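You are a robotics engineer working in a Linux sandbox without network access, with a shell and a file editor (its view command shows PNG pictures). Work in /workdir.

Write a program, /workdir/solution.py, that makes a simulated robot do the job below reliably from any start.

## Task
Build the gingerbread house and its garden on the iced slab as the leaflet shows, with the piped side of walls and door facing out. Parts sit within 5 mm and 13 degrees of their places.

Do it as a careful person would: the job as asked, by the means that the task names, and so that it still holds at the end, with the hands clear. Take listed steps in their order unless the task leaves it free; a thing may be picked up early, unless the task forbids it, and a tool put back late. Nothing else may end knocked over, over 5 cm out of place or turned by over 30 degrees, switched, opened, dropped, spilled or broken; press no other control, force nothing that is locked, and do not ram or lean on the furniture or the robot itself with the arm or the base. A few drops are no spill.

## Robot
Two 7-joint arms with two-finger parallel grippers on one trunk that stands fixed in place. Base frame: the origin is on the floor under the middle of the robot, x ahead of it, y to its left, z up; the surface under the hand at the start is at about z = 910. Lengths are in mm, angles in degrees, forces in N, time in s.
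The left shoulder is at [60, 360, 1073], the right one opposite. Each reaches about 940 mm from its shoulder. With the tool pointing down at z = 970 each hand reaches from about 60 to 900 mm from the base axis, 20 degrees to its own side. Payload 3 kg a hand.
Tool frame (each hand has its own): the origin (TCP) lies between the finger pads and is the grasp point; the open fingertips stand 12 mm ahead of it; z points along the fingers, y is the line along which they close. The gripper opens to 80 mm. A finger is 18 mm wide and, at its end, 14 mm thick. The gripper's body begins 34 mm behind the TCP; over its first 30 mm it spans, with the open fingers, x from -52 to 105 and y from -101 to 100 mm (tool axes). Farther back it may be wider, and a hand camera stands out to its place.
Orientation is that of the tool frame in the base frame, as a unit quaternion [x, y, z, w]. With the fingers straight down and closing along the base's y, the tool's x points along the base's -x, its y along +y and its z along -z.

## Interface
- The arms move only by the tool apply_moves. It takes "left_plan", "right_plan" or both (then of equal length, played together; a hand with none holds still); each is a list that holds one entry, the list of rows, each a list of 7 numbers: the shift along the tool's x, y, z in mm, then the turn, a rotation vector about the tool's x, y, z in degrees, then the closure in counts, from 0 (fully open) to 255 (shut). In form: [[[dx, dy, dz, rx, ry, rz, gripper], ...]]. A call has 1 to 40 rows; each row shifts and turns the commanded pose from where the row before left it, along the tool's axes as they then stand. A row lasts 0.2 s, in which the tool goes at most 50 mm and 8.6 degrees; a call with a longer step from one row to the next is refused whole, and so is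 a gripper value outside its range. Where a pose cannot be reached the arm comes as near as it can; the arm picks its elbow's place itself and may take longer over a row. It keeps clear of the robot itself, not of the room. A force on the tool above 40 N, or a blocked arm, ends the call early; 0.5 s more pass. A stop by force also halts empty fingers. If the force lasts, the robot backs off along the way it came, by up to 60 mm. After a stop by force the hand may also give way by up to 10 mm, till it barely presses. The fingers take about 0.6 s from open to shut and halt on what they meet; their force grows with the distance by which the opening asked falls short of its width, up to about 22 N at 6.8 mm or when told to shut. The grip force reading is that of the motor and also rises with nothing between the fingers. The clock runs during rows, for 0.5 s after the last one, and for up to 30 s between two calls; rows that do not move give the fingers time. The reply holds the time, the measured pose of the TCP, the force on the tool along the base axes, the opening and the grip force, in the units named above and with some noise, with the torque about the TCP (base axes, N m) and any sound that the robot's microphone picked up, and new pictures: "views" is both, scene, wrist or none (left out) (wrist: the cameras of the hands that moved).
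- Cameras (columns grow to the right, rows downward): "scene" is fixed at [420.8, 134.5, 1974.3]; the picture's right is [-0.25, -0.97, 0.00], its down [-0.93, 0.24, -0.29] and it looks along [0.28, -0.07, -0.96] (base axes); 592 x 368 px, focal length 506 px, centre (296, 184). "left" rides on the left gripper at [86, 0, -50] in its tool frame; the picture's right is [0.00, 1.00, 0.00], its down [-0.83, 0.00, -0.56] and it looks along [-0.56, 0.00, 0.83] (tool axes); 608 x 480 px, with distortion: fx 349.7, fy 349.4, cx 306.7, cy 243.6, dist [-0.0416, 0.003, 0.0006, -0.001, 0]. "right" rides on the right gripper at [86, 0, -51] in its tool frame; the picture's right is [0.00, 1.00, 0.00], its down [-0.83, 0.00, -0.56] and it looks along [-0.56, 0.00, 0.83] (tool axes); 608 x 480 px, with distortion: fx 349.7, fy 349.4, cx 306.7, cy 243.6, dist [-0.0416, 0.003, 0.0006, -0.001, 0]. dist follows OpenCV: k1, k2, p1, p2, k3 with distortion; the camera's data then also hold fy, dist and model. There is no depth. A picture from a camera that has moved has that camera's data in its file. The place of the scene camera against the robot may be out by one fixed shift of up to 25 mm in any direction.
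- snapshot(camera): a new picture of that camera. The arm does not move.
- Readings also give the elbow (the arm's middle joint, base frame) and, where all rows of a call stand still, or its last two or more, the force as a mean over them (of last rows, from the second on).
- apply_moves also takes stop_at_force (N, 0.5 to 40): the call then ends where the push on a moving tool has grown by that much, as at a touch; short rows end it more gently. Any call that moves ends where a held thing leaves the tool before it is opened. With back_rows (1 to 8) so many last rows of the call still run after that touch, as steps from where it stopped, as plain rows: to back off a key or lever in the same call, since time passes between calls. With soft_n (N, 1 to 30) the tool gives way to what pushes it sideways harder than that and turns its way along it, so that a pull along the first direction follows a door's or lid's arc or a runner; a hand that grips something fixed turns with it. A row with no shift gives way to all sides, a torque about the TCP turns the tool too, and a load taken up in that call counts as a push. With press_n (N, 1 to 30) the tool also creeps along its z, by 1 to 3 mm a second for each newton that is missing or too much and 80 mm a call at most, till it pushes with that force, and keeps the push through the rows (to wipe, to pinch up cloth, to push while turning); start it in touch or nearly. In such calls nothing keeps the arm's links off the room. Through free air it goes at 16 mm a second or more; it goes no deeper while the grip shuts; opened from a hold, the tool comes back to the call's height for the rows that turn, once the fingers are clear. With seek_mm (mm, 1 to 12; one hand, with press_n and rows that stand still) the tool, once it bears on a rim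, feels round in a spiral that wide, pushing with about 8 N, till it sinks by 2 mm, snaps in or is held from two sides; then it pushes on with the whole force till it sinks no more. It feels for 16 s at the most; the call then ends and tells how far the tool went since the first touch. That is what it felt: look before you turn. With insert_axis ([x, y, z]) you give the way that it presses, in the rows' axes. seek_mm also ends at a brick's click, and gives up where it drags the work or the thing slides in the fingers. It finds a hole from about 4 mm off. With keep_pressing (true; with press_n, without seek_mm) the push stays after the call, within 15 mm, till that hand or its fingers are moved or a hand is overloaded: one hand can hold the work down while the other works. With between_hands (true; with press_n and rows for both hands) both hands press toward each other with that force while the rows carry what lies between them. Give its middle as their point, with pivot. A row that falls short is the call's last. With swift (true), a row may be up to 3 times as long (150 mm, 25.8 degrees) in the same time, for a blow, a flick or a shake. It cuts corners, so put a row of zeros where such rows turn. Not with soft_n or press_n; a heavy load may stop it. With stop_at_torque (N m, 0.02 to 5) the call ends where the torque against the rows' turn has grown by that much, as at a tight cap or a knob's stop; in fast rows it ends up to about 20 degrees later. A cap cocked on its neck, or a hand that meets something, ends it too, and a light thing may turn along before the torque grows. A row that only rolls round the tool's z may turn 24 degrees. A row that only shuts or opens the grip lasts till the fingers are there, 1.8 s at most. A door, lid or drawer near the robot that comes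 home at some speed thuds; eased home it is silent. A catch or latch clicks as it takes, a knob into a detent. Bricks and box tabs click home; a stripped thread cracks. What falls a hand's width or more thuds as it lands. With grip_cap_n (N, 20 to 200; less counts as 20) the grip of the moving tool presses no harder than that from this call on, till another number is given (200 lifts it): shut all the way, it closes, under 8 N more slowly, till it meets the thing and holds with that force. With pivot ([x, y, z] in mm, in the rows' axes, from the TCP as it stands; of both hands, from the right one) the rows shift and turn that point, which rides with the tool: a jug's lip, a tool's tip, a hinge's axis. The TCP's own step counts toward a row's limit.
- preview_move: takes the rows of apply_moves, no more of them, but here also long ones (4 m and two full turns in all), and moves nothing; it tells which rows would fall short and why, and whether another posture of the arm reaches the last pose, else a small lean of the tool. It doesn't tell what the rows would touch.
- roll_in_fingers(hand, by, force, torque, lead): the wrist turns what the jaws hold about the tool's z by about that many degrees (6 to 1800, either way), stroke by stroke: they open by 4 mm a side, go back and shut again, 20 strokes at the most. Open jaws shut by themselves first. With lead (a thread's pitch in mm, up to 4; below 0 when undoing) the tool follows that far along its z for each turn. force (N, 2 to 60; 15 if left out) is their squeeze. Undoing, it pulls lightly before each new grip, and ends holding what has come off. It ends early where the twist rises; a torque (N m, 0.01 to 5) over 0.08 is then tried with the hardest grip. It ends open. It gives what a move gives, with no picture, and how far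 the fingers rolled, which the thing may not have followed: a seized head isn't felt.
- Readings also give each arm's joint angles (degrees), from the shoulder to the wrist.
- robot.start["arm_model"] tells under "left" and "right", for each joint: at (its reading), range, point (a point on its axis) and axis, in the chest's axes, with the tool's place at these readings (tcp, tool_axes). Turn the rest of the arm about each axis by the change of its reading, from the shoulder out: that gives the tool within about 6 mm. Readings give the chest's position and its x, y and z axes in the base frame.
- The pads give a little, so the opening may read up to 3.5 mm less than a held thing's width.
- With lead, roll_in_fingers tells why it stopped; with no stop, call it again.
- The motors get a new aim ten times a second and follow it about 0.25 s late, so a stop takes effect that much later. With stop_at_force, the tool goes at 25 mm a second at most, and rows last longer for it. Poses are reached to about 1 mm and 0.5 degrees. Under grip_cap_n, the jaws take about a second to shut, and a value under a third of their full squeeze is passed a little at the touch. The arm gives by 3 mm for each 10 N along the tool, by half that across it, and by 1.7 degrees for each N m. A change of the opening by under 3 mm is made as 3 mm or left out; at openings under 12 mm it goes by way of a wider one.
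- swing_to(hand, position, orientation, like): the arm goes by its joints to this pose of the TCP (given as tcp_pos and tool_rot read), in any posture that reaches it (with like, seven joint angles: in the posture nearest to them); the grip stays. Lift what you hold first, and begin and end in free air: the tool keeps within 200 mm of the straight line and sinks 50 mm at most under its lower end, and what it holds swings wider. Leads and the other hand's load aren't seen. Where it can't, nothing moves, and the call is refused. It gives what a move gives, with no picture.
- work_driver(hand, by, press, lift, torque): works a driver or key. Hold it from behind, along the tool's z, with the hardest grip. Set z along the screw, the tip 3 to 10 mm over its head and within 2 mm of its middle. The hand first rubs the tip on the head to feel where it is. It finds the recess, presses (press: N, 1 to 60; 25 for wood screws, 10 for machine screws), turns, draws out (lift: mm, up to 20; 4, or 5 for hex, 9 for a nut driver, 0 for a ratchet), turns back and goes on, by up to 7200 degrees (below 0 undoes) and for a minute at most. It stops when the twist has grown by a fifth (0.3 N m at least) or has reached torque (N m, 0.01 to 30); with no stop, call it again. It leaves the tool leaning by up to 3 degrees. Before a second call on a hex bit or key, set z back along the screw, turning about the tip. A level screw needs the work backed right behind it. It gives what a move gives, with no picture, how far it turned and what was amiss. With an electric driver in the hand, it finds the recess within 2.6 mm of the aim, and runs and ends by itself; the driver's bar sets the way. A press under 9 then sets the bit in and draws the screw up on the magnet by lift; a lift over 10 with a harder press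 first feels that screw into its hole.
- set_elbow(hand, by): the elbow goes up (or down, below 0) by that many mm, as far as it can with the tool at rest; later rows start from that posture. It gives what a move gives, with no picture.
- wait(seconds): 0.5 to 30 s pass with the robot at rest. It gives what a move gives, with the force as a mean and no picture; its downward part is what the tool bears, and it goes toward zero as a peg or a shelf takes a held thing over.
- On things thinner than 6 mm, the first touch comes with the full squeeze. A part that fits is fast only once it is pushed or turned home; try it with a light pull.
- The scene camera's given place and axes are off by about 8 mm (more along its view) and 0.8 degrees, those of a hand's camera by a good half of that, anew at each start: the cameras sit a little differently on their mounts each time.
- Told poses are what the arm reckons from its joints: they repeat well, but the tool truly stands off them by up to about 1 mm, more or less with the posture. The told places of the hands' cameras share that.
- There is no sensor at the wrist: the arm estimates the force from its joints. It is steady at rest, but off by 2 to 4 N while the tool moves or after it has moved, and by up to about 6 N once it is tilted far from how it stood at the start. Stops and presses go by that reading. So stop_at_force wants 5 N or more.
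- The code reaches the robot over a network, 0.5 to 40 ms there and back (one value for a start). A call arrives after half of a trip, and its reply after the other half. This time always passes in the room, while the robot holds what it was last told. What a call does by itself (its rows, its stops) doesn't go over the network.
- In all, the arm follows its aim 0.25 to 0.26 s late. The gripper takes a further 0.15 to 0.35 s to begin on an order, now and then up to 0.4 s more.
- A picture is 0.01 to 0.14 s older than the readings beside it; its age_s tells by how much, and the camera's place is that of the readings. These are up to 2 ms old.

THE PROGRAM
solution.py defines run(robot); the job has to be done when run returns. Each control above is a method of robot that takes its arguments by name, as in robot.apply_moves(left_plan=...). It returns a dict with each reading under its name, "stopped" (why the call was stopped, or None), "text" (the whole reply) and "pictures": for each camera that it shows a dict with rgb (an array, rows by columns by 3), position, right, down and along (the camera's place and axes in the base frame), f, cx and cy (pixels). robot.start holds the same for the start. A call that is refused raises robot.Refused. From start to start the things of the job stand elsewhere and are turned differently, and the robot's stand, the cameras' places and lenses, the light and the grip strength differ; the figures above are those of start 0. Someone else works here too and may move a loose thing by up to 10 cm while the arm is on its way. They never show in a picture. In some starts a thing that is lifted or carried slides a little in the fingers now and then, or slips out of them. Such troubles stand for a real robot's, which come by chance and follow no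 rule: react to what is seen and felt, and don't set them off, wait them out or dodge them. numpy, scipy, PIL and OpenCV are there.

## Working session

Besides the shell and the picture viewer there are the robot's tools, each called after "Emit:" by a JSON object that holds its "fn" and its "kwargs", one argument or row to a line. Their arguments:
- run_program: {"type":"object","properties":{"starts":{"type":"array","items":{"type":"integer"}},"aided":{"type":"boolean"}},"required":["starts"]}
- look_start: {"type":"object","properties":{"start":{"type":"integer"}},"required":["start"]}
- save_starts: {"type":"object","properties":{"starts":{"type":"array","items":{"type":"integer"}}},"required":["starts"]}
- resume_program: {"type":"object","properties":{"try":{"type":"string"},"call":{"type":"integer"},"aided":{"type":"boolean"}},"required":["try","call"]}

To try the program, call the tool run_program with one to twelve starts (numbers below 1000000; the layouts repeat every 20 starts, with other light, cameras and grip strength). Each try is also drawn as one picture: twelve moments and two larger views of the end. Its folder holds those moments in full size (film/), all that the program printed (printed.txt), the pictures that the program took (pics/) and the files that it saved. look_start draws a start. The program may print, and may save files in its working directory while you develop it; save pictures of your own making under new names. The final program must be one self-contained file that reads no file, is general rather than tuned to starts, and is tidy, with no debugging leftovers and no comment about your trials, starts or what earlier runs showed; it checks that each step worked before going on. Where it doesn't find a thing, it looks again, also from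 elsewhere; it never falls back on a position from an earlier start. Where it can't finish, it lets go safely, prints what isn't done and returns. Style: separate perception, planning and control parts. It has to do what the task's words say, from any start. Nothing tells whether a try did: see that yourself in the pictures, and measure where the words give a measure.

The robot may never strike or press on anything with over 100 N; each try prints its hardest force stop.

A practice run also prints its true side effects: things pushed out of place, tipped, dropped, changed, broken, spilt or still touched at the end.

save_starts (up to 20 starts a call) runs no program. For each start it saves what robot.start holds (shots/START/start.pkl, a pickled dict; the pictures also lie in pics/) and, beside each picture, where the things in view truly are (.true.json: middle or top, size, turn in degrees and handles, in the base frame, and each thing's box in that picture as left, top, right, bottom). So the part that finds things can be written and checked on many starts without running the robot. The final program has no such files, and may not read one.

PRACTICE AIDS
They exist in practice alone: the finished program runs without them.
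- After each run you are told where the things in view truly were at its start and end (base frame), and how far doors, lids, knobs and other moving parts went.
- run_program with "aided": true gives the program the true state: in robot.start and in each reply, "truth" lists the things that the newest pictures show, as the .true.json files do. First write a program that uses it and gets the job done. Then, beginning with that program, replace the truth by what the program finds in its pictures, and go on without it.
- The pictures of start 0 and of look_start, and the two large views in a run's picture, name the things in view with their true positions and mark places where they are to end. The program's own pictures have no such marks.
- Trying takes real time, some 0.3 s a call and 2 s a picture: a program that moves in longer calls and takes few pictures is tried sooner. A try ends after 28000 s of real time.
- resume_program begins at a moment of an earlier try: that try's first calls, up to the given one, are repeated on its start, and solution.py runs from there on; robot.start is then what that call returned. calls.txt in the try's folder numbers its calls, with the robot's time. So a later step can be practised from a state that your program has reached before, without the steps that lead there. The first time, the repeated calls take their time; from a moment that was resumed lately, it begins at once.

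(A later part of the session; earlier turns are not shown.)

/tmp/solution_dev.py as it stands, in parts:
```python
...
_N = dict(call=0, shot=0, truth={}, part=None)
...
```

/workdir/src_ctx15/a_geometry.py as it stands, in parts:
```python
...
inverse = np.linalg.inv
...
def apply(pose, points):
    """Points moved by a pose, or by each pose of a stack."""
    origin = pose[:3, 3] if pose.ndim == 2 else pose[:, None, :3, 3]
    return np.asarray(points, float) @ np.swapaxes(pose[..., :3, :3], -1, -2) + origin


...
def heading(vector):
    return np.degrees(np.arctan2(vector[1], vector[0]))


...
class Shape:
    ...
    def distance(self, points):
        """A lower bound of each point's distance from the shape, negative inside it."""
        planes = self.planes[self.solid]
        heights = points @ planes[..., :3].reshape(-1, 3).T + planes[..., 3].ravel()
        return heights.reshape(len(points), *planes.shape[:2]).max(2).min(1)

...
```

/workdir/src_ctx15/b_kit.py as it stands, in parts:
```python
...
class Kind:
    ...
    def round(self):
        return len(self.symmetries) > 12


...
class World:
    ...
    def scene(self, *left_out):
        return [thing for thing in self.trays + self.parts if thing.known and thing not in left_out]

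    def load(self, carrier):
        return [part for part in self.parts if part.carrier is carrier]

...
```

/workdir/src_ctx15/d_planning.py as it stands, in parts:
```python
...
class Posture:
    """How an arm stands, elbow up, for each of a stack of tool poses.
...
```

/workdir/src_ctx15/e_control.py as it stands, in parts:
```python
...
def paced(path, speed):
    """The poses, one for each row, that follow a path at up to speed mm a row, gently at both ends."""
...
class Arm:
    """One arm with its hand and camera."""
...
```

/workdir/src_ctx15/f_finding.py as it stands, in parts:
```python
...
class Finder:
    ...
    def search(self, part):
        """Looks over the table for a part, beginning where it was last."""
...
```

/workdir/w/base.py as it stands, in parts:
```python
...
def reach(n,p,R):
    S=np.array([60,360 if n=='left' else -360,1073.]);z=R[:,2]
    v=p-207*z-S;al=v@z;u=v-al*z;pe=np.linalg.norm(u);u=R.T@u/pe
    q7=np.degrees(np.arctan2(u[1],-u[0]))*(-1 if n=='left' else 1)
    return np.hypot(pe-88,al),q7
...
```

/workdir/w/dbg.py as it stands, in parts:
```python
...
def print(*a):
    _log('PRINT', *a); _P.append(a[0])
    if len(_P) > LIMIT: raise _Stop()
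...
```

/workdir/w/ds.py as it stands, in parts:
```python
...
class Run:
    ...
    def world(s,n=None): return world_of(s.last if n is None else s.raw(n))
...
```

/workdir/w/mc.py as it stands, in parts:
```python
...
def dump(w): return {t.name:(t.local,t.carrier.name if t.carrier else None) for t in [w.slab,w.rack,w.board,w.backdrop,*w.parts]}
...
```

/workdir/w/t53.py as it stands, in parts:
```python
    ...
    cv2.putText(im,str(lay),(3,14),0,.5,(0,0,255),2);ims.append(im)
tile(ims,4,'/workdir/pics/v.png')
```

```bash
cd /workdir && cat > w/sheetp.py <<'E'
"sheetp.py RUN n n n ... : contact sheet of a run's own pictures (turned upright) -> pics/v.png"
import sys,glob,cv2,numpy as np
a=sys.argv[1:];cols=3;w=500
if '-c' in a: i=a.index('-c');cols=int(a[i+1]);del a[i:i+2]
if '-w' in a: i=a.index('-w');w=int(a[i+1]);del a[i:i+2]
ims=[]
for n in a[1:]:
    for f in sorted(glob.glob(f'/workdir/runs/{a[0]}/pics/{int(n):03d}_*.png')):
        im=cv2.imread(f)
        if 'scene' not in f: im=cv2.rotate(im,cv2.ROTATE_180)
        im=cv2.resize(im,(w,w*480//608),interpolation=cv2.INTER_AREA);cv2.putText(im,f.split('/')[-1],(5,18),0,.6,(0,0,255),2);ims.append(im)
while len(ims)%cols: ims.append(ims[0]*0)
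cv2.imwrite('/workdir/pics/v.png',np.vstack([np.hstack(ims[i:i+cols]) for i in range(0,len(ims),cols)]))
E
python3 w/sheetp.py 039_start209 210 211 218 220 238 241 242 245 248
```

```text
(no output)
```

View /workdir/pics/v.png

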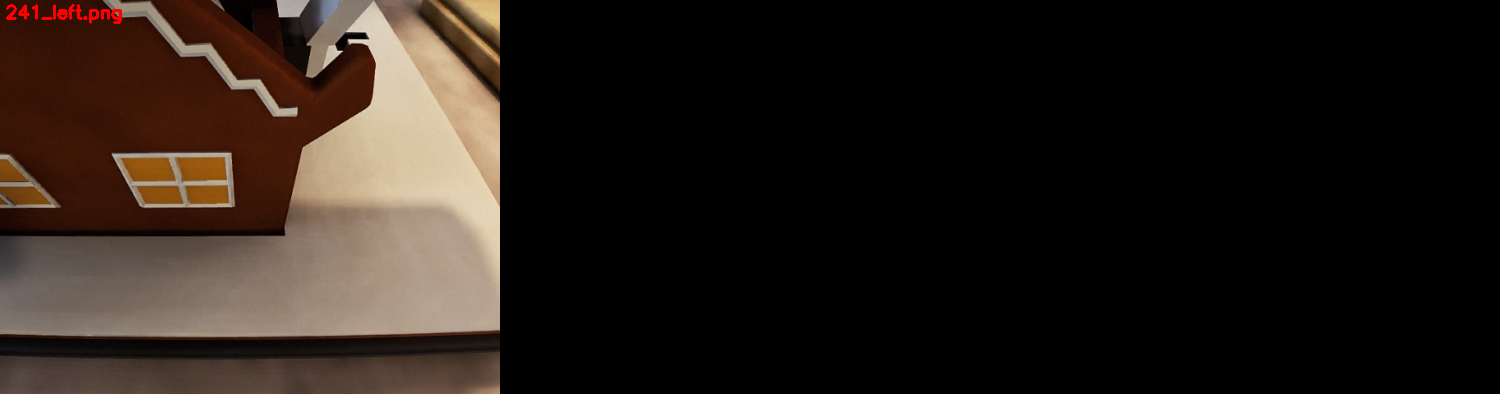

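```bash
cd /workdir && ls runs/039_start209/pics/*.png | sed 's/.*\///' | tr '\n' ' '; echo; grep snapshot runs/039_start209/calls.txt | awk '{print $1}' | tr '\n' ' '; cat runs/039_start209/pics/241_left.json
```

```text
000_left.png 000_right.png 000_scene.png 003_left.png 005_left.png 008_left.png 010_left.png 014_right.png 017_right.png 019_right.png 022_right.png 024_left.png 027_left.png 030_right.png 032_right.png 035_right.png 037_right.png 040_right.png 043_right.png 045_right.png 048_right.png 051_right.png 053_right.png 056_right.png 058_right.png 061_right.png 063_right.png 066_left.png 068_left.png 071_left.png 084_left.png 087_left.png 100_left.png 103_left.png 105_left.png 107_left.png 121_right.png 125_right.png 126_left.png 133_right.png 134_left.png 140_right.png 141_left.png 149_right.png 150_left.png 157_right.png 159_left.png 162_left.png 164_left.png 166_left.png 179_right.png 183_right.png 184_left.png 190_right.png 191_left.png 194_right.png 195_left.png 203_right.png 205_left.png 207_left.png 209_left.png 212_left.png 224_right.png 228_right.png 229_left.png 231_right.png 232_left.png 236_right.png 237_left.png 240_right.png 241_left.png 249_right.png 251_left.png 253_left.png 255_left.png 257_left.png 270_right.png 274_right.png 275_left.png 278_right.png 281_right.png 282_left.png 296_left.png 298_left.png 300_left.png 302_left.png 305_left.png 307_left.png 310_right.png 312_right.png 314_right.png 318_left.png 320_left.png 322_left.png 324_left.png 326_left.png 328_left.png 332_right.png 345_left.png 347_left.png 352_left.png 355_left.png 357_left.png 359_left.png 363_right.png 367_right.png 369_right.png 371_right.png 373_right.png 375_right.png 378_right.png 388_right.png 390_right.png 392_right.png 394_right.png 397_left.png 399_left.png 401_left.png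 404_left.png 406_left.png 408_left.png 411_right.png 414_right.png 416_right.png 418_right.png 420_right.png 422_right.png 425_left.png 427_left.png 429_left.png 432_left.png 434_left.png 436_left.png 439_right.png 441_right.png 443_right.png 446_right.png 448_right.png 450_right.png 452_left.png 456_left.png 458_left.png 462_left.png 464_left.png 466_left.png 469_right.png 471_right.png 473_right.png 475_right.png 477_right.png 479_right.png 
2 4 6 8 11 13 15 17 19 21 23 25 27 29 31 33 35 37 39 41 43 45 47 49 51 53 55 67 69 81 83 85 87 99 103 104 110 111 117 118 125 126 133 135 137 139 141 153 156 157 163 164 167 168 175 177 179 181 183 195 198 199 201 202 206 207 210 211 218 220 222 224 226 238 241 242 245 248 249 262 264 266 268 270 272 275 277 279 282 284 286 288 290 292 295 308 310 314 317 319 321 324 328 330 332 334 336 338 348 350 352 354 356 358 360 363 365 367 370 372 374 376 378 380 382 384 386 389 391 393 396 398 400 402 404 406 408 412 414 417 419 421 424 426 428 430 432 434 {"position": [805.2, 74.0, 1013.0], "right": [-0.0611, -0.9981, 0.0018], "down": [-0.8231, 0.0515, 0.5655], "along": [-0.5645, 0.0331, -0.8248], "f": 349.7, "cx": 306.7, "cy": 243.6, "fy": 349.4, "dist": [-0.0416, 0.003, 0.0006, -0.001, 0], "model": "radial", "age_s": 0.049}
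```

```bash
cd /workdir && cat > w/sheetp.py <<'E'
"sheetp.py RUN call call ... : contact sheet of a run's own pictures (by snapshot call; turned upright) -> pics/v.png"
import sys,glob,cv2,numpy as np
a=sys.argv[1:];cols=3;w=500
if '-c' in a: i=a.index('-c');cols=int(a[i+1]);del a[i:i+2]
if '-w' in a: i=a.index('-w');w=int(a[i+1]);del a[i:i+2]
ims=[]
calls=[int(l.split()[0]) for l in open(f'/workdir/runs/{a[0]}/calls.txt') if 'snapshot' in l]
files=sorted(f for f in glob.glob(f'/workdir/runs/{a[0]}/pics/*.png') if '/000_' not in f)
files.sort(key=lambda f:int(f.split('/')[-1].split('_')[0]))
assert len(calls)==len(files),(len(calls),len(files))
for n in a[1:]:
        f=files[calls.index(int(n))]
        im=cv2.imread(f)
        if 'scene' not in f: im=cv2.rotate(im,cv2.ROTATE_180)
        im=cv2.resize(im,(w,w*480//608),interpolation=cv2.INTER_AREA);cv2.putText(im,n+' '+f.split('/')[-1],(5,18),0,.6,(0,0,255),2);ims.append(im)
while len(ims)%cols: ims.append(ims[0]*0)
cv2.imwrite('/workdir/pics/v.png',np.vstack([np.hstack(ims[i:i+cols]) for i in range(0,len(ims),cols)]))
E
python3 w/sheetp.py 039_start209 210 211 218 220 238 241 242 245 248
```

```text
(no output)
```

View /workdir/pics/v.png

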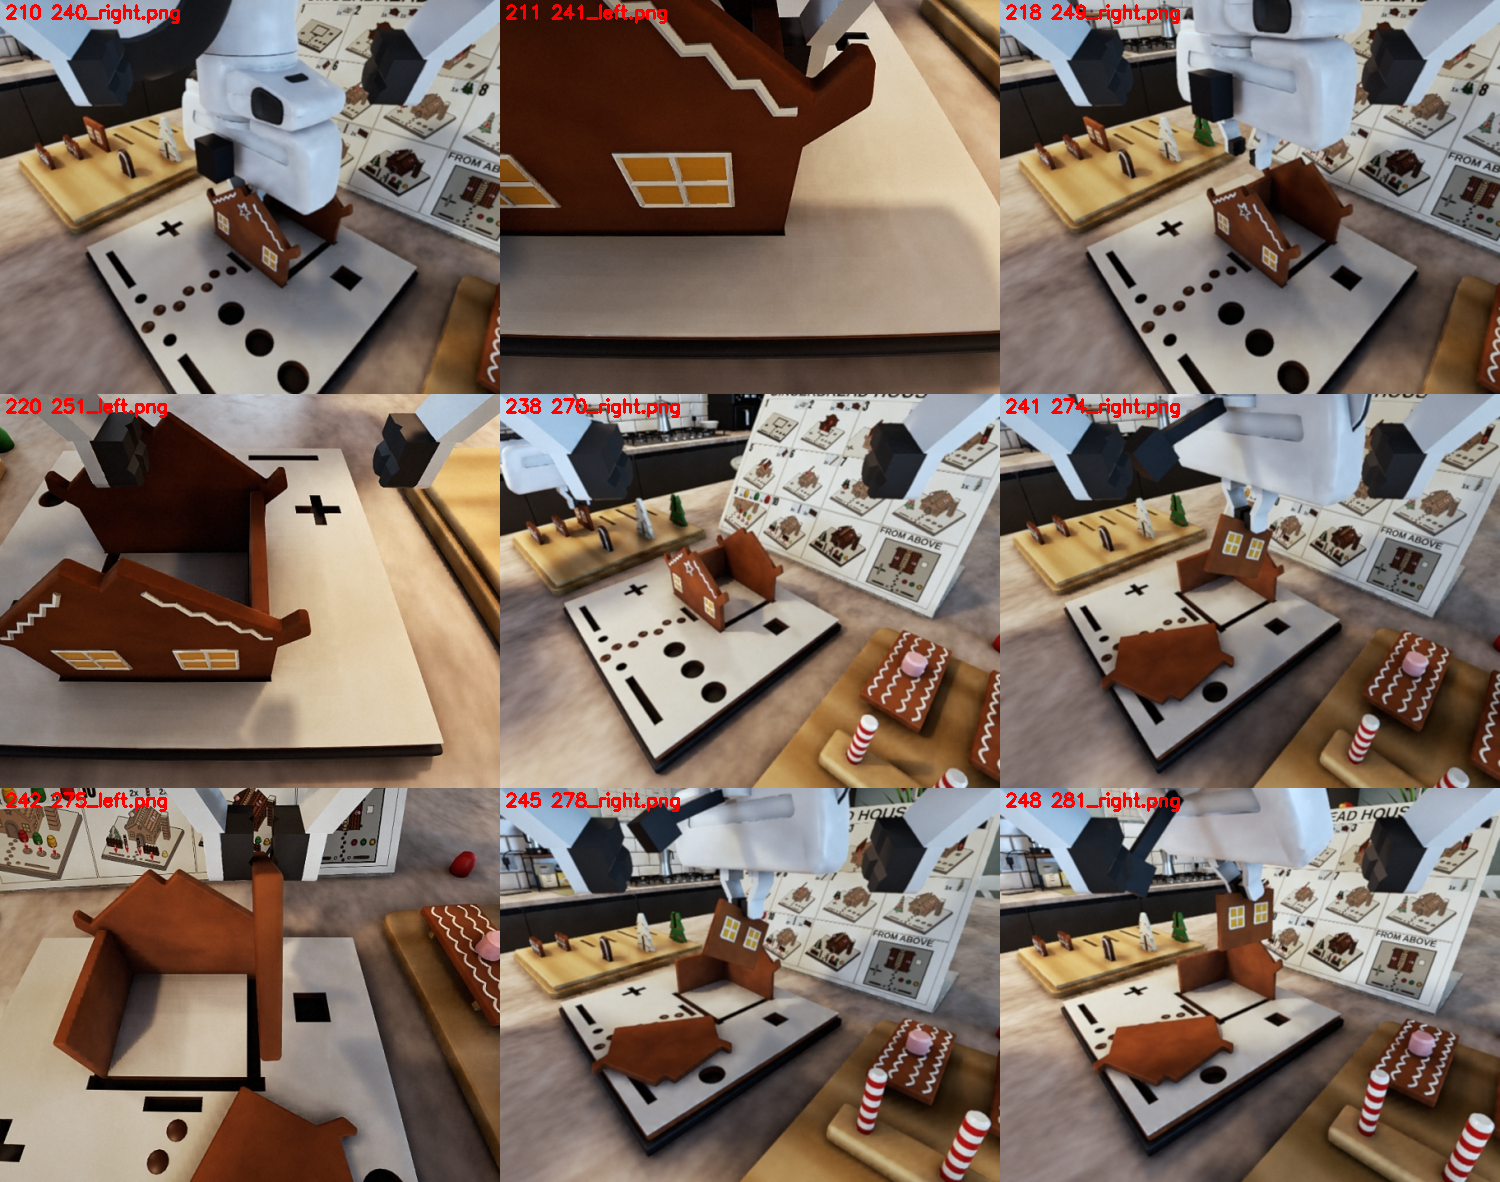

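```bash
cd /workdir && cat w/dbg.py w/nat.py w/x.py w/build.sh w/rdrop.py; python3 - <<'E'
import json,glob
for n in ('257_left','270_right','274_right','275_left','278_right'):
    print(n,json.load(open(f'/workdir/runs/039_start209/pics/{n}.json')))
E
```

```text
# ---- debugging aids
import pickle as _pk, time as _time, traceback as _tb
np.set_printoptions(precision=2, suppress=True, linewidth=200)
_N = dict(call=0, shot=0, truth={}, part=None)
_F = open('log.txt', 'w')
def _log(*a): _F.write(' '.join([f"[{_N['call']} {_time.process_time():.0f}s]", *map(str, a)]) + '\n'); _F.flush()
_print = print
_P = []
class _Stop(Exception): pass
LIMIT, RESUME, DROPS, UNTIL, SKIP, TRIES, FROM = 9, None, {}, None, (), 4, None
def print(*a):
    _log('PRINT', *a); _P.append(a[0])
    if len(_P) > LIMIT: raise _Stop()
class _Spy:
    def __init__(s, r): s.r = r; s.start = r.start; s.Refused = r.Refused; s.last = r.start
    def __getattr__(s, n):
        def f(**k):
            _N['call'] += 1
            rep = getattr(s.r, n)(**k)
            if rep.get('truth'): _N['truth'] = rep['truth']
            if n != 'snapshot':
                s.last = rep
                t = [l[:260] for l in rep.get('text', '').split('\n') if l and not l.startswith(('left_', 'right_', 'chest', 't:', 'left joints allow', 'right joints allow', 'stops so far', 'truth'))]
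                if t: _log('   TEXT', t)
            return rep
        return f
_rig_init = Rig.__init__
def _ri(s, robot, world): _rig_init(s, _Spy(robot), world); _N['rig'] = s
Rig.__init__ = _ri
_shot = Rig.shot
def _sh(s, arm, picture=None):
    picture = picture or s.robot.snapshot(camera=arm.side)["pictures"][arm.side]
    shot = _shot(s, arm, picture); _N['shot'] += 1; shot.n = _N['shot']
    w = s.world
    _pk.dump(dict(jpg=cv2.imencode('.jpg', np.asarray(picture['rgb']), [cv2.IMWRITE_JPEG_QUALITY, 97, cv2.IMWRITE_JPEG_SAMPLING_FACTOR, cv2.IMWRITE_JPEG_SAMPLING_FACTOR_444])[1],
        picture={k: v for k, v in picture.items() if k != 'rgb'}, side=arm.side, call=_N['call'], truth=_N['truth'],
        hands=[(a.gap, a.pose) for a in s.arms], mounts=[(a.camera.mount.value, a.camera.gains) for a in s.arms],
        world={t.name: (t.pose, t.carrier.name if t.carrier else None) for t in w.scene() + [w.backdrop] if t.known}), open(f's{shot.n:03d}.pkl', 'wb'))
    return shot
Rig.shot = _sh
_fit = fit
def fit(unknowns, shots, scene, *a, **k):
    r = _fit(unknowns, shots, scene, *a, **k)
    if not _N.get('quiet'): _log('  fit', [getattr(s, 'n', 0) for s in shots], *[f'{u.thing.name} ' + '+'.join(f'{sum(m.matched for m in u.matches if m.shot is s)}/{sum(m.expected for m in u.matches if m.shot is s)}' for s in shots) + f' d{u.offset.value}' for u in unknowns])
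    else: _N['quiet'].append(f'{unknowns[0].matched}/{unknowns[0].expected}')
    return r
def _true(part):
    T = _N['truth']; T = T.get('things', []) if isinstance(T, dict) else T
    T = [t for t in T if 'centre' in t and part.name.split()[-1] in t['name']]
    if not T or not part.known: return ''
    t = min(T, key=lambda t: np.linalg.norm(t['centre'] - part.middle))
    return f"belief-truth {part.middle - t['centre']} size {t.get('size')}"
def _wrap(cls, name, after=None, before=None):
    f = getattr(cls, name)
    def g(s, *a, **k):
        if before: before(s, *a, **k)
        r = f(s, *a, **k)
        if after: after(s, r, *a, **k)
        return r
    setattr(cls, name, g)
def _q(s, r, part, shots, guesses):
    q = _N.pop('quiet'); _log('  recognise', [x.n for x in shots], part.name, f'{r:.2f}', *q[1:], part.middle, 'x', part.pose[:3, 0], 'z', part.pose[:3, 2], _true(part))
_wrap(Finder, 'recognise', _q, lambda s, *a: _N.__setitem__('quiet', ['']))
_wrap(Carry, 'measure', lambda s, r, *a: _log('  measured', untwist(inverse(s.world.slab.pose @ s.goal) @ s.part.pose) if hasattr(s, 'goal') else '', 'in hand', untwist(s.part.local @ s.grip.pose), _true(s.part)))
_wrap(Finder, 'in_place', lambda s, r, part, shots: _log('  IN PLACE', part.name, r, np.array(misfit(part, s.world.slab.pose @ part.seat)), apply(part.local, part.shape.middle) - apply(part.seat, part.shape.middle), _true(part)))
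_wrap(Arm, 'feel_way', lambda s, r, *a, **k: _log('  feel', s.side, f'short {r:.1f}', s.force))
_wrap(Arm, 'play', lambda s, r, poses, **k: _M.write(f"{_N['call']} {s.side} {len(poses)} {untwist(inverse(poses[-1]) @ s.pose) if poses else None} {s.pose[:3, 3]} {s.force} {s.gap} {s.rig.robot.last[s.side + '_finger_force']} {s.joints.round().astype(int)} {str(r)[:30] if r else ''}\n"))
_M = open('moves.txt', 'w', buffering=1)
_wrap(Arm, 'press', lambda s, r, *a, **k: _log('  press', s.side, s.force, s.pose[:3, 3]))
_wrap(Arm, 'set_opening', lambda s, r, gap: gap != 80 and _log('  opening', s.side, gap, s.gap, s.rig.robot.last[s.side + '_finger_force']))
_wrap(Builder, 'plan', lambda s, t, part, target: _log('  plan', part.name, *([f'| {h.arm.side} g{h.grip.cost:.1f} c{h.cost:.1f} gap{h.gap} at{h.grip.pose[:3, 3]} z{h.tool[:3, 2]}' for h in t] if t else ['NONE'])))
_wrap(Arm, 'holds', lambda s, r, *a: (not r or s.grip_force < 5) and _log('  holds', s.side, r, a, s.gap, s.grip_force))
_wrap(Slider, 'relocate', lambda s, r, move: _log('  slid', s.tray.name, move, s.moved, heading(s.tray.pose[:3, 0])))
_persist = persist
def _things(w): return [w.slab, w.rack, w.board, w.backdrop, *w.parts]
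def _save(what):
    b = _N['builder']; _N['step'] = _N.get('step', 0) + 1
    _pk.dump(dict(what=what, call=_N['call'], shot=_N['shot'], world={t.name: (t.local, t.carrier.name if t.carrier else None) for t in _things(b.world)},
        arms=[(a.camera.mount.value, a.camera.gains, a.closure) for a in b.rig.arms], moved=b.slab.moved, mishap=b.mishap,
        start={k: b.rig.robot.start[k] for k in ('arm_model', 'chest position')}), open(f"st{_N['call']:04d}.pkl", 'wb'))
def persist(what, attempts, step, *a):
    if attempts < 6: return _persist(what, attempts, step, *a)
    if UNTIL and UNTIL in what: raise _Stop()
    if any(k in what for k in SKIP): return True
    def logged(*a): _log('=====', what); _save(what); step(*a)
    if not _persist(what, TRIES, logged, *a): print('FAILED', what); _N['builder'].mishap = False; _BAD.append(what)
    return True
_BAD = []
_review = Builder.review
Builder.review = lambda s, parts: _review(s, [p for p in parts if not any(p.name in w for w in _BAD) and not any(k in p.name for k in SKIP)])
_plan_shove = plan_shove
def plan_shove(arms, world, part):
    r = _plan_shove(arms, world, part); _log('  SHOVE', part.name, *((r[0].side, r[1][:3, 3], r[1][:3, 2], r[2], r[3]) if r else ['NONE'])); return r
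_binit, _steps = Builder.__init__, Builder.steps
def _bi(s, robot):
    _N['builder'] = s
    if not RESUME: return _binit(s, robot)
    d = _N['resumed'] = _pk.load(open('/workdir/runs/' + RESUME, 'rb'))
    for k, v in d['start'].items(): robot.start.setdefault(k, v)
    _binit(s, robot); _N['call'], _N['shot'] = d['call'], d['shot']; names = {t.name: t for t in _things(s.world)}
    for n, (p, c) in d['world'].items(): names[n].local, names[n].carrier = p, names.get(c)
    for a, (m, g, c) in zip(s.rig.arms, d['arms']): a.camera.mount.value, a.camera.gains, a.closure = m, g, c
    s.slab.moved, s.mishap, s.rig.lowest = d['moved'], d['mishap'], TABLE + 50
def _st(s):
    steps = _steps(s)
    return steps[[x[0] for x in steps].index(FROM or _N['resumed']['what']):] if RESUME else steps
Builder.__init__, Builder.steps = _bi, _st
_travel = Rig.travel
def _tr(s, arm, target):
    load = s.world.load(arm.hand)
    if load and load[0].name in DROPS:
        path = s.path_to(arm, target); far = np.r_[0, np.cumsum([stride(a, b) for a, b in itertools.pairwise(path)])]
        s.make_way(arm, path); arm.follow(path[:max(3, np.searchsorted(far, min(DROPS.pop(load[0].name), far[-1])))], 24)
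        _log('  DROP at', load[0].middle); arm.set_opening(80)
        raise Setback('forced drop')
    _travel(s, arm, target)
Rig.travel = _tr
_run = run
def run(robot):
    try: _run(robot)
    except _Stop: pass
    except Exception: _log(_tb.format_exc()); _print(_tb.format_exc()[-600:])
    _print(len(_P), 'prints;', *[p for p in _P if p.startswith('FAILED')], _P[-1:])
    _log('END', _N['rig'].robot.last.get('t'))
LIMIT,TRIES=25,6
RESUME='028_start144/st0866.pkl'
FROM='check the house'
UNTIL='right fence'
#!/bin/bash
cd /workdir
cat src/[a-y]_*.py > solution.py
for x in "$@"; do cat w/$x.py >> solution.py; done
python -c "import ast;ast.parse(open('solution.py').read())" && wc -l solution.py
LIMIT,TRIES=40,3
_run2=run
def run(robot):
    rng=np.random.default_rng(int(abs(np.sum(robot.start['left_joint angles'])+np.sum(robot.start['right_tcp_pos']))*10)+int(np.asarray(robot.start['pictures']['left']['rgb']).sum()))
    names=[p.name for p in World().parts]
    DROPS.update({names[rng.choice(k)]:int(rng.uniform(50,260)) for k in ([4,5,5],[6,7],[8],[9,10,10],[11,12,13],[14,15],[16,17])})
    _log('DROPS',DROPS)
    _run2(robot)
257_left {'position': [674.6, 504.3, 1075.8], 'right': [0.9993, 0.0359, -0.0099], 'down': [0.0353, -0.8258, 0.5628], 'along': [0.0121, -0.5627, -0.8265], 'f': 349.7, 'cx': 306.7, 'cy': 243.6, 'fy': 349.4, 'dist': [-0.0416, 0.003, 0.0006, -0.001, 0], 'model': 'radial', 'age_s': 0.041}
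270_right {'position': [518.8, -210.3, 1153.7], 'right': [-0.7107, 0.7035, -0.0033], 'down': [0.3991, 0.4071, 0.8215], 'along': [0.5793, 0.5825, -0.5701], 'f': 349.7, 'cx': 306.7, 'cy': 243.6, 'fy': 349.4, 'dist': [-0.0416, 0.003, 0.0006, -0.001, 0], 'model': 'radial', 'age_s': 0.022}
274_right {'position': [517.9, -209.9, 1153.6], 'right': [-0.7108, 0.7034, -0.0032], 'down': [0.3992, 0.4072, 0.8215], 'along': [0.5791, 0.5827, -0.5702], 'f': 349.7, 'cx': 306.7, 'cy': 243.6, 'fy': 349.4, 'dist': [-0.0416, 0.003, 0.0006, -0.001, 0], 'model': 'radial', 'age_s': 0.041}
275_left {'position': [629.5, -9.0, 1103.6], 'right': [0.0532, 0.9986, -0.0005], 'down': [0.827, -0.0438, 0.5605], 'along': [0.5597, -0.0302, -0.8281], 'f': 349.7, 'cx': 306.7, 'cy': 243.6, 'fy': 349.4, 'dist': [-0.0416, 0.003, 0.0006, -0.001, 0], 'model': 'radial', 'age_s': 0.023}
278_right {'position': [496.4, -230.2, 1103.2], 'right': [-0.7008, 0.7134, 0.0004], 'down': [0.3024, 0.2965, 0.906], 'along': [0.6461, 0.6351, -0.4234], 'f': 349.7, 'cx': 306.7, 'cy': 243.6, 'fy': 349.4, 'dist': [-0.0416, 0.003, 0.0006, -0.001, 0], 'model': 'radial', 'age_s': 0.02}
```

```bash
cd /workdir && cat > w/x.py <<'E'
LIMIT,TRIES=4,6
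UNTIL='chimney'
_follow=Arm.follow
def _fo(s,path,speed):
    if s.rig.world.load(s.hand): _pk.dump(dict(path=np.array([s.pose,*path]),local=s.rig.world.load(s.hand)[0].local),open(f"path{_N['call']:04d}.pkl",'wb'))
    _follow(s,path,speed)
Arm.follow=_fo
E
w/build.sh dbg x
```

```text
2647 solution.py
```

Emit:
{"fn": "run_program", "kwargs": {
  "starts": [209],
  "aided": true
}}

```text
start 209: the program ran to its end; ended at 438 s after 273 calls; force stops 0; side effects: none; picture: runs/040_start209/film.png
truly, at the start (base frame, mm): iced cake slab middle [689.0, 32.0, 919.0], turned -94.0 degrees; plain gable wall middle [812.0, 423.0, 968.0], turned -88.0 degrees; star gable wall middle [767.0, 421.0, 968.0], turned -88.0 degrees; gingerbread side wall middle [722.0, 419.0, 950.0], turned -88.0 degrees; gingerbread roof panel middle [755.0, -191.0, 944.0], turned -87.0 degrees; gingerbread fence middle [632.0, 416.0, 941.0], turned -88.0 degrees; peppermint stick middle [646.0, -191.0, 953.0], turned -87.0 degrees; gingerbread side wall middle [677.0, 418.0, 950.0], turned -88.0 degrees; gingerbread roof panel middle [759.0, -275.0, 944.0], turned -87.0 degrees; gingerbread fence middle [587.0, 415.0, 941.0], turned -88.0 degrees; peppermint stick middle [649.0, -241.0, 953.0], turned -87.0 degrees; wafer roll middle [743.0, -372.0, 933.0], turned -169.0 degrees; chocolate door middle [666.0, 282.0, 947.0], turned -88.0 degrees; gingerbread chimney middle [655.0, -371.0, 977.0], turned -87.0 degrees; green tree biscuit middle [816.0, 288.0, 956.0], turned -88.0 degrees; white tree biscuit middle [741.0, 285.0, 961.0], turned -88.0 degrees
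truly, at the end (base frame, mm): iced cake slab middle [666.0, 35.0, 919.0], turned -93.0 degrees; plain gable wall middle [752.0, 30.0, 966.0], turned 87.0 degrees; star gable wall middle [669.0, 35.0, 966.0], turned -94.0 degrees; gingerbread side wall middle [712.0, 79.0, 948.0], turned 177.0 degrees; gingerbread roof panel middle [755.0, -191.0, 944.0], turned -87.0 degrees; gingerbread fence middle [632.0, 416.0, 941.0], turned -88.0 degrees; peppermint stick middle [646.0, -191.0, 953.0], turned -87.0 degrees; gingerbread side wall middle [707.0, -13.0, 948.0], turned -3.0 degrees; gingerbread roof panel middle [759.0, -275.0, 944.0], turned -87.0 degrees; gingerbread fence middle [587.0, 415.0, 941.0], turned -88.0 degrees; peppermint stick middle [649.0, -241.0, 953.0], turned -87.0 degrees; wafer roll middle [743.0, -372.0, 933.0], turned -169.0 degrees; chocolate door middle [667.0, 282.0, 947.0], turned -88.0 degrees; gingerbread chimney middle [655.0, -371.0, 977.0], turned -87.0 degrees; green tree biscuit middle [816.0, 288.0, 956.0], turned -88.0 degrees; white tree biscuit middle [742.0, 285.0, 961.0], turned -88.0 degrees
0 prints; []
```

```bash
cd /workdir && grep -n "right side wall" -A40 runs/040_start209/log.txt | tail -60 | cut -c1-250; ls runs/040_start209 | grep path; tail -45 runs/040_start209/moves.txt | cut -c1-200
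```

```text
98:[222 79s] ===== set in the right side wall
99:[226 80s]   recognise [73, 74] right side wall 0.98 206/210 162/182 138/142 138/142 [676.9  418.08 949.17] x [ 1.    0.03 -0.01] z [0.01 0.   1.  ] belief-truth [-0.1   0.08 -0.83] size [75.0, 7.0, 56.0]
100:[226 81s]   plan right side wall | left g0.0 c0.0 gap25 at[ 0.  0. 43.] z[-0.01 -0.   -1.  ] | left g0.0 c0.1 gap25 at[ 0.  0. 43.] z[-0. -0. -1.]
101:[228 82s]   fit [73, 74, 75] right side wall 103/105+103/105+69/75 d[-0.1  -0.07  0.19 -0.07 -0.13 -0.07]
102-[230 82s]   opening left 25 25.0 0.1
103-[232 82s]   feel left short 0.5 [1.  0.2 2.5]
104-[234 82s]   opening left 0 6.8 35.8
105-[240 82s]   fit [76] slab 468/484 d[ 0.14  0.27 -0.   -0.    0.    0.08]
106:[243 83s]   fit [77, 78] right side wall 73/78+45/45 d[-0.27  0.05 -0.52  0.12 -0.42  0.02] slab 467/484+214/227 d[-0.05  0.05  0.    0.    0.    0.  ]
107-[243 83s]   measured [-1.04  0.45 91.92 -0.54  0.46 -0.02] in hand [-0.27  0.05 -0.52  0.12 -0.42  0.02] belief-truth [ 0.61  0.21 -0.08] size [75.0, 7.0, 56.0]
108:[250 83s]   fit [79, 80] right side wall 64/67+37/37 d[-0.01  0.15 -0.11  0.1   0.19  0.01] slab 467/484+186/194 d[ 0.1  -0.06 -0.    0.    0.   -0.01]
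109-[250 83s]   measured [ 0.14  0.67 70.03  0.01 -0.36 -0.01] in hand [-0.28  0.15 -0.63  0.1  -0.23  0.01] belief-truth [ 0.8  -0.08  0.03] size [75.0, 7.0, 56.0]
110-[253 83s]   feel left short 0.5 [1.9 0.8 0.9]
111:[260 84s]   fit [81, 82] right side wall 30/31+16/18 d[ 0.11 -0.05  0.23  0.16 -0.4   0.07] slab 415/457+135/136 d[-0.08  0.04  0.   -0.    0.   -0.  ]
112-[260 84s]   measured [-0.35 -0.7  10.9  -0.39 -0.18 -0.07] in hand [-0.16 -0.05 -0.4   0.16 -0.63  0.07] belief-truth [ 0.87  0.48 -0.1 ] size [75.0, 7.0, 56.0]
113-[262 84s]   feel left short 1.2 [ 0.7 -1.3  4.3]
114:[264 84s]   fit [83, 84] right side wall 23/29+11/11 d[ 0.1  -0.1   0.14  0.23 -0.04 -0.09] slab 411/427+131/132 d[ 0.02 -0.05  0.   -0.    0.   -0.01]
115-[264 84s]   measured [-0.12  0.45  0.06  0.02  0.25 -0.01] in hand [-0.06 -0.1  -0.26  0.22 -0.67 -0.09] belief-truth [ 0.95 -0.07  0.06] size [75.0, 7.0, 56.0]
116-[267 84s]   opening left 12 11.7 0.1
117-[269 84s]   opening left 25 24.7 0.2
118:[273 85s]   fit [85, 86] right side wall 43/43+20/20 d[-0.5  -0.15 -0.18 -0.36  0.01 -0.26] slab 413/427+176/182 d[ 0.01 -0.02 -0.   -0.    0.    0.02]
119:[273 85s]   IN PLACE right side wall True [0.57 0.46] [-0.51 -0.17 -0.18] belief-truth [ 0.89 -0.26 -0.18] size [75.0, 7.0, 56.0]
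120-[273 85s] END 438.3
path0092.pkl
path0097.pkl
path0101.pkl
path0102.pkl
path0103.pkl
path0104.pkl
path0105.pkl
path0108.pkl
path0109.pkl
path0110.pkl
path0111.pkl
path0112.pkl
path0115.pkl
path0141.pkl
path0146.pkl
path0150.pkl
path0151.pkl
path0152.pkl
path0153.pkl
path0154.pkl
path0157.pkl
path0158.pkl
path0159.pkl
path0160.pkl
path0161.pkl
path0187.pkl
path0192.pkl
path0195.pkl
path0198.pkl
path0199.pkl
path0200.pkl
path0201.pkl
path0202.pkl
path0204.pkl
path0205.pkl
path0206.pkl
path0209.pkl
path0235.pkl
path0240.pkl
path0243.pkl
path0244.pkl
path0245.pkl
path0246.pkl
path0247.pkl
path0250.pkl
path0251.pkl
path0253.pkl
path0254.pkl
path0255.pkl
path0256.pkl
path0257.pkl
path0260.pkl
211 left 5 [-0.57  0.04 -1.27  0.05  0.   -0.22] [712.4  79.  962.5] [0.4 0.  4.8] 6.8 36.0 [  12   36   15   84  -10   62 -154] 
214 left 1 [-0.1   0.01  0.1   0.    0.11  0.  ] [712.3  79.  962.4] [0.5 0.3 4.7] 6.8 35.6 [  12   36   15   84  -10   62 -154] 
215 left 1 [-0.   -0.2   1.2  -0.   -0.11 -0.  ] [712.3  79.2 961.2] [2.  0.5 2.2] 11.7 0.0 [  12   36   15   84  -10   62 -154] 
216 left 1 [ 0.1   0.09 -0.3   0.    0.11  0.  ] [712.4  79.1 961.5] [1.8 0.3 2.4] 11.7 0.1 [  12   36   15   84  -10   62 -154] 
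217 left 1 [ 0. -0.  0. -0. -0. -0.] [712.4  79.1 961.5] [1.9 0.3 2.4] 24.7 0.1 [  12   36   15   84  -10   62 -154] 
218 left 1 [-0.1   0.01  0.   -0.   -0.   -0.  ] [712.3  79.1 961.5] [1.9 0.6 2.2] 24.7 0.1 [  12   36   15   84  -10   62 -154] 
219 left 8 [ 0.28  0.68  0.2  -0.   -0.   -0.  ] [ 712.9   78.4 1021.3] [ 0.8 -0.3 -1.2] 24.7 0.1 [  11   33   16   80   -9   69 -155] 
221 left 1 [ 0.  -0.   0.1 -0.  -0.  -0. ] [ 712.9   78.4 1021.2] [ 0.7 -0.1 -1. ] 80.0 0.1 [  11   33   16   80   -9   69 -155] 
223 left 25 [ 0.19  0.75 -0.65  0.15 -0.23  0.16] [ 657.9  429.7 1056.8] [ 1.5 -1.6  0.6] 80.0 0.0 [  1  10  -9 109   3  61 -39] 
225 left 15 [ 0.36 -0.02  0.45 -0.5  -0.2   0.08] [ 641.7  382.8 1094.6] [ 2.   1.9 -0.4] 80.0 0.1 [  8   5 -10 109   0  66  43] 
227 left 23 [-0.37  0.18  0.06  0.09 -0.18 -0.39] [ 677.5  417.8 1024.1] [0.6 0.  0.6] 80.0 0.1 [  0  15  -6 106   2  60 -94] 
229 left 1 [ 0.  0.  0.  0. -0.  0.] [ 677.5  417.8 1024.1] [0.5 0.  0.5] 25.0 0.1 [  0  15  -6 106   2  60 -94] 
230 left 1 [ 0.  0.  0.  0. -0.  0.] [ 677.5  417.8 1024.1] [0.5 0.  0.5] 25.0 0.1 [  0  15  -6 106   2  60 -94] 
231 left 4 [-0.03  0.04  0.25  0.22 -0.11  0.02] [677.  418.1 999.1] [1.  0.7 1.6] 25.0 0.0 [  0  16  -5 108   2  56 -95] 
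232 left 8 [ 0.14  0.36 -0.25 -0.27 -0.11  0.02] [677.2 418.2 964.6] [1.  0.2 2.5] 25.0 0.0 [ -1  19  -5 110   3  52 -95] 
233 left 1 [-0.09 -0.2  -0.1  -0.17  0.32  0.  ] [677.  418.1 964.7] [0.8 0.7 1. ] 6.8 36.4 [  0  19  -5 110   2  51 -95] 
234 left 1 [-0.   0.1  0.   0.   0.  -0. ] [677.1 418.1 964.7] [0.8 0.8 1.2] 6.8 35.8 [  0  19  -5 110   2  51 -95] 
235 left 1 [-0.  0.  0.  0.  0. -0.] [677.1 418.1 964.7] [1.  0.5 1. ] 6.8 35.2 [  0  19  -5 110   2  51 -95] 
236 left 5 [-0.05  0.15  0.45  0.22  0.06  0.02] [677.  418.  983.9] [ 0.9 -0.2  0.2] 6.8 36.0 [ -1  18  -5 108   2  55 -95] 
237 left 1 [ 0.   0.   0.1 -0.   0.   0. ] [677.  418.  983.8] [ 0.9 -0.3  0.2] 6.8 35.9 [ -1  18  -5 108   2  54 -95] 
238 left 1 [ 0.  0.  0. -0.  0.  0.] [677.  418.  983.8] [ 1.  -0.4  0.2] 6.8 35.6 [ -1  18  -5 108   2  54 -95] 
239 right 8 [-0.07  0.16 -0.47 -0.02 -0.34  0.01] [ 580.8 -140.5 1137.7] [ 1.4  0.1 -0.9] 80.0 0.1 [ -6 -10  25 125  18  46 -35] 
241 left 24 [ 1.17 -0.7  -1.4   0.34 -0.12  0.  ] [ 707.2  -13.7 1054.4] [1.2 0.3 1.6] 6.8 35.8 [32 40 -3 62  2 77 26] 
244 left 5 [ 0.06  1.15  0.08 -0.33 -0.18  0.02] [ 708.1  -11.9 1032.4] [ 0.7 -0.2  0.7] 6.8 35.3 [32 41 -3 64  2 75 26] 
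245 left 2 [-0.37 -0.87 -0.51 -0.   -0.   -0.  ] [ 708.3  -13.9 1032.9] [1.4 0.1 0.1] 6.8 35.6 [32 41 -3 64  2 76 26] 
246 left 2 [-0.31 -0.37  0.1  -0.   -0.   -0.  ] [ 708.3  -13.8 1032.8] [1.4 0.1 0.1] 6.8 35.2 [32 41 -3 64  2 76 26] 
247 left 2 [ 0.39  1.17  0.41 -0.   -0.   -0.  ] [ 707.7  -12.2 1032.4] [ 1.5 -0.8  0. ] 6.8 35.4 [32 41 -3 64  2 75 26] 
248 left 2 [ 0.38 -0.25 -0.   -0.   -0.   -0.  ] [ 707.5  -13.3 1032.4] [ 1.6 -0.6  0.8] 6.8 35.8 [32 41 -3 64  2 75 26] 
251 left 2 [-0.24 -0.07 -0.03  0.22  0.11  0.01] [ 708.4  -13.3 1032.4] [1.2 0.7 0.6] 6.8 35.8 [32 41 -3 64  2 76 26] 
252 left 2 [-0.12 -0.09 -0.   -0.    0.   -0.  ] [ 708.4  -13.2 1032.4] [1.3 0.7 0.6] 6.8 35.6 [32 41 -3 64  2 76 26] 
253 left 21 [-0.34 -0.16 -0.33  0.22  0.11  0.01] [708.5 -13.4 973.7] [1.9 0.8 0.9] 6.8 35.6 [33 43 -5 70  4 68 25] 
254 left 2 [ 0.47 -0.01 -0.33 -0.24  0.01  0.01] [707.7 -13.2 973.7] [1.9 0.2 1.5] 6.8 35.7 [33 42 -5 70  3 68 25] 
255 left 2 [-0.52  0.19  0.1  -0.    0.    0.  ] [708.6 -13.2 973.6] [1.1 0.8 1.4] 6.8 35.9 [33 43 -5 69  3 68 25] 
256 left 2 [-0.34  0.18 -0.2  -0.    0.    0.  ] [708.6 -13.2 973.8] [1.1 0.9 1.4] 6.8 35.7 [33 43 -5 69  3 68 25] 
257 left 2 [ 0.66  0.22  0.1  -0.    0.    0.  ] [707.6 -13.1 973.7] [1.7 0.  1. ] 6.8 35.4 [33 42 -5 70  3 68 25] 
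258 left 2 [-0.56 -0.13  0.2  -0.    0.    0.  ] [708.6 -13.5 973.5] [ 1.5 -0.2  1.3] 6.8 35.3 [33 43 -5 69  3 68 25] 
261 left 2 [ 0.4  -0.33 -0.2  -0.29 -0.39  0.18] [707.8 -13.3 973.8] [ 1.2 -0.9  1.2] 6.8 35.9 [33 42 -5 70  3 68 25] 
262 left 6 [ 0.34  0.07 -1.2   0.18  0.06  0.18] [707.9 -12.9 962.8] [ 0.7 -1.3  4.3] 6.8 35.9 [33 43 -5 70  4 67 25] 
265 left 1 [-0.1   0.01 -0.    0.   -0.   -0.  ] [708.  -12.9 962.8] [ 0.6 -1.1  4.6] 6.8 36.3 [33 43 -5 70  4 67 25] 
266 left 1 [ 0.09  0.19  1.6   0.   -0.   -0.  ] [707.9 -12.7 961.2] [ 1.5 -0.8  1.7] 11.7 0.0 [33 43 -5 70  4 67 25] 
267 left 1 [-0.1   0.01 -0.2   0.   -0.   -0.  ] [708.  -12.7 961.4] [ 1.3 -1.   1.6] 11.7 0.1 [33 43 -5 70  4 67 25] 
268 left 1 [-0.   0.   0.1  0.  -0.  -0. ] [708.  -12.7 961.3] [ 1.4 -0.8  1.8] 24.7 0.1 [33 43 -5 70  4 67 25] 
269 left 1 [ 0.  0.  0.  0. -0. -0.] [708.  -12.7 961.3] [ 1.4 -0.8  1.6] 24.7 0.2 [33 43 -5 70  4 67 25] 
270 left 8 [-0.14  0.53 -0.31  0.   -0.   -0.  ] [ 708.9  -12.2 1021.6] [ 1.1  0.1 -0.4] 24.7 0.0 [33 41 -5 65  4 75 25] 
272 left 1 [-0.   0.   0.1  0.  -0.  -0. ] [ 708.9  -12.2 1021.5] [ 0.9  0.1 -0.6] 79.8 0.1 [33 41 -5 65  4 75 25] 
```

```bash
cd /workdir && sed -n 230,246p runs/040_start209/calls.txt; cat w/lib.py | head -30; cat > w/t53.py <<'E'
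from ds import *
r=Run('040_start209');w=r.world(76)
d=pickle.load(open('/workdir/runs/040_start209/path0240.pkl','rb'))
p=w.parts[3];poses=paced(list(d['path']),24)
sh=np.array([60,360,1073.])
for t in poses:
    pts=apply(t@d['local'],p.shape.cloud)
    c={o.name[:10]:round(o.shape.distance(apply(inverse(o.pose),pts)).min()) for o in w.scene(p) if o.shape.distance(apply(inverse(o.pose),pts)).min()<40}
    P=Posture(sh,t)
    print(t[:3,3].round(),round(heading(t[:3,0])),t[:3,2].round(2),P.reach.round(),P.slack.round(),c)
E
cd w && python3 t53.py
```

```text
230 392.1 s apply_moves
231 393.4 s apply_moves
232 395.5 s apply_moves
233 397.2 s apply_moves
234 397.9 s apply_moves
235 398.6 s apply_moves
236 400.1 s apply_moves
237 400.9 s apply_moves
238 401.6 s apply_moves
239 404.2 s apply_moves
240 404.2 s snapshot
241 409.8 s apply_moves
242 409.8 s snapshot
243 409.8 s snapshot
244 411.7 s apply_moves
245 412.6 s apply_moves
246 413.5 s apply_moves
import glob,pickle,json,time,sys
src=''.join(open(f).read() for f in sorted(glob.glob('/workdir/src/[a-y]_*.py')))
import types
S=types.ModuleType('S');sys.modules['S']=S;exec(compile(src,'S','exec'),S.__dict__)
globals().update({k:v for k,v in S.__dict__.items() if not k.startswith('__')})
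np.set_printoptions(precision=2,suppress=True,linewidth=170)
def load(pat): return [pickle.load(open(f,'rb')) for f in sorted(glob.glob(pat))]
def mkshot(p,cam,gap=80):
    s=Shot(p,cam);s.hands=[Thing('hand',hand_shape(round(p.get('gap',gap))),pose=s.told@inverse(CAMERA_IN_TOOL))];return s
def draw(shot,unknowns,scale=2,crop=None,rot=True):
    im=cv2.resize(np.uint8(shot.rgb[:,:,::-1]),None,fx=scale,fy=scale,interpolation=cv2.INTER_CUBIC)
    for u in unknowns:
        for m in u.matches:
            if m.shot is not shot: continue
            for p,r in zip(shot.project(apply(u.thing.pose,m.local)),m.residuals()):
                cv2.circle(im,tuple(np.int32((p+.5)*scale-.5+.5)),1,(0,255,0) if abs(r)<.6 else (255,255,0) if abs(r)<1.2 else (255,0,255),-1)
    if crop is not None:
        c=np.int32(shot.project(crop[0])*scale);h=crop[1];im=cv2.copyMakeBorder(im,h,h,h,h,0);c=np.clip(c,0,[im.shape[1]-2*h,im.shape[0]-2*h]);im=im[c[1]:c[1]+2*h,c[0]:c[0]+2*h]
    return cv2.rotate(im,cv2.ROTATE_180) if rot else im
def tile(ims,cols,out):
    ims=list(ims)
    while len(ims)%cols: ims.append(np.zeros_like(ims[0]))
    cv2.imwrite(out,np.vstack([np.hstack(ims[i:i+cols]) for i in range(0,len(ims),cols)]))
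[677. 418. 991.] 92 [-0.01 -0.   -1.  ] [548.] [78.] {'rack': 18, 'left fence': 38}
[ 677.  418. 1003.] 92 [-0.01 -0.   -1.  ] [551.] [80.] {'rack': 30, 'left fence': 38}
[ 678.  398. 1003.] 96 [-0.01 -0.   -1.  ] [551.] [80.] {'rack': 30, 'left fence': 36}
[ 680.  374. 1003.] 100 [-0.01 -0.   -1.  ] [551.] [80.] {'rack': 30, 'door': 38, 'left fence': 34}
[ 682.  350. 1003.] 105 [-0.01 -0.   -1.  ] [553.] [80.] {'rack': 30, 'door': 19, 'left fence': 32}
[ 684.  328. 1008.] 110 [-0.01 -0.   -1.  ] [556.] [81.] {'rack': 35, 'door': 17, 'white tree': 38, 'left fence': 31}
[ 685.  309. 1023.] 113 [-0.01 -0.   -1.  ] [562.] [84.] {'door': 16, 'white tree': 35}
[ 687.  287. 1029.] 118 [-0. -0. -1.] [568.] [85.] {'door': 15, 'white tree': 32}
[ 688.  263. 1029.] 122 [-0. -0. -1.] [573.] [86.] {'door': 14, 'white tree': 32}
[ 690.  239. 1029.] 127 [-0. -0. -1.] [578.] [86.] {'door': 16, 'white tree': 39}
[ 692.  215. 1029.] 132 [-0. -0. -1.] [584.] [87.] {'door': 32}
[ 694.  191. 1029.] 136 [-0. -0. -1.] [591.] [88.] {}
[ 695.  167. 1029.] 141 [-0. -0. -1.] [599.] [89.] {}
[ 697.  143. 1029.] 146 [-0. -0. -1.] [608.] [90.] {'plain gabl': 28, 'star gable': 35, 'left side ': 37}
[ 699.  119. 1032.] 151 [-0. -0. -1.] [618.] [92.] {'plain gabl': 21, 'star gable': 23, 'left side ': 16}
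[ 700.   99. 1045.] 154 [-0. -0. -1.] [629.] [96.] {'plain gabl': 17, 'star gable': 18, 'left side ': 26}
[ 702.   79. 1057.] 158 [-0. -0. -1.] [642.] [99.] {'plain gabl': 16, 'star gable': 25, 'left side ': 39}
[ 703.   58. 1069.] 162 [-0. -0. -1.] [655.] [103.] {'plain gabl': 14, 'star gable': 22}
[ 705.   35. 1070.] 167 [-0. -0. -1.] [666.] [106.] {'plain gabl': 11, 'star gable': 10}
[ 707.   11. 1070.] 172 [-0. -0. -1.] [678.] [109.] {'plain gabl': 20, 'star gable': 16}
[ 708.   -4. 1064.] 175 [-0. -0. -1.] [684.] [110.] {'plain gabl': 24, 'star gable': 22}
[ 708.  -12. 1057.] 176 [-0. -0. -1.] [687.] [110.] {'plain gabl': 23, 'star gable': 22}
[ 708.  -13. 1053.] 177 [-0. -0. -1.] [686.] [109.] {'plain gabl': 20, 'star gable': 19}
```

```bash
cd /workdir && python3 - <<'E'
import re,glob,numpy as np
rows=[]
for f in sorted(glob.glob('runs/0[1-4]*/log.txt')):
    step='';prev=None
    for l in open(f):
        if '=====' in l: step=l.split('=====')[1].strip();prev=np.zeros(6)
        if '  plan ' in l: prev=np.zeros(6)
        m=re.search(r'in hand \[(.*?)\]',l)
        if m:
            v=np.array(m[1].split(),float)
            if prev is None: prev=np.zeros(6)
            d=v-prev;prev=v
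            if (np.hypot(d[0],d[2])>3.5 or abs(d[4])>5) and 'gumdrop' not in step: rows.append((f.split('/')[1],l.split()[0],step[-22:],d[[0,2,4]].round(1)))
for r in rows[-90:]: print(*r)
print(len(rows))
E
```

```text
015_start87 [365 set in the door [  0.3  -0.6 -11. ]
015_start87 [369 set in the door [ 0.  -0.5 10.4]
015_start87 [616 n the right roof panel [ 6.5  0.5 -0.5]
016_start106 [737 set in the white tree [ 6.6 22.  -0.1]
017_start107 [359 set in the door [-3.3  2.   1.6]
017_start107 [395 set in the door [ 3.9 -2.8 -3.3]
017_start107 [558 set in the wafer roll [0.8 0.2 6.2]
017_start107 [886 set in the left fence [ 0.1 -0.1 -5.4]
017_start107 [891 set in the left fence [-0.3  0.3  5.4]
019_start113 [351 set in the chimney [ 1.  -0.5  6.5]
019_start113 [679 set in the white tree [12.  -3.   8.5]
019_start113 [684 set in the white tree [-11.7   3.1  -8.5]
023_start131 [969 set in the left fence [-2.3  1.   6.6]
023_start139 [687 set in the white tree [ 7.1 21.7  5.8]
024_start121 [186 set in the star gable [ 0.1 19.3  0. ]
024_start121 [640 set in the white tree [ -1.8   8.3 -11.8]
024_start121 [936 set in the left stick [-1.8  1.6  7.3]
027_start123 [491 set in the wafer roll [ 7.4 -3.5 13.8]
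027_start123 [498 set in the wafer roll [-11.3   9.9  11.6]
027_start123 [505 set in the wafer roll [-1.3  2.2 10. ]
027_start123 [510 set in the wafer roll [0.6 2.6 8.7]
027_start123 [513 set in the wafer roll [0.4 2.7 9.4]
027_start123 [525 set in the wafer roll [ 2.6  4.5 19.4]
027_start135 [718 set in the white tree [-2.3 13.3  3.3]
035_start130 [353 set in the star gable [-4.8 -1.3  0.2]
035_start130 [376 set in the star gable [ 5.1  1.4 -0.7]
035_start130 [828 set in the wafer roll [-0.8  1.  10.8]
035_start137 [585 set in the door [2.7 4.1 3.2]
035_start145 [625 set in the door [  8.4  -0.6 -24.9]
037_start154 [231  in the left side wall [-0.1 19.5  0.8]
037_start171 [502 n the right roof panel [ 0.4  3.6 -0.6]
038_start159 [593 set in the green tree [ 0.6 10.6 -1. ]
038_start160 [549 set in the wafer roll [0.6 1.2 7.2]
33
```

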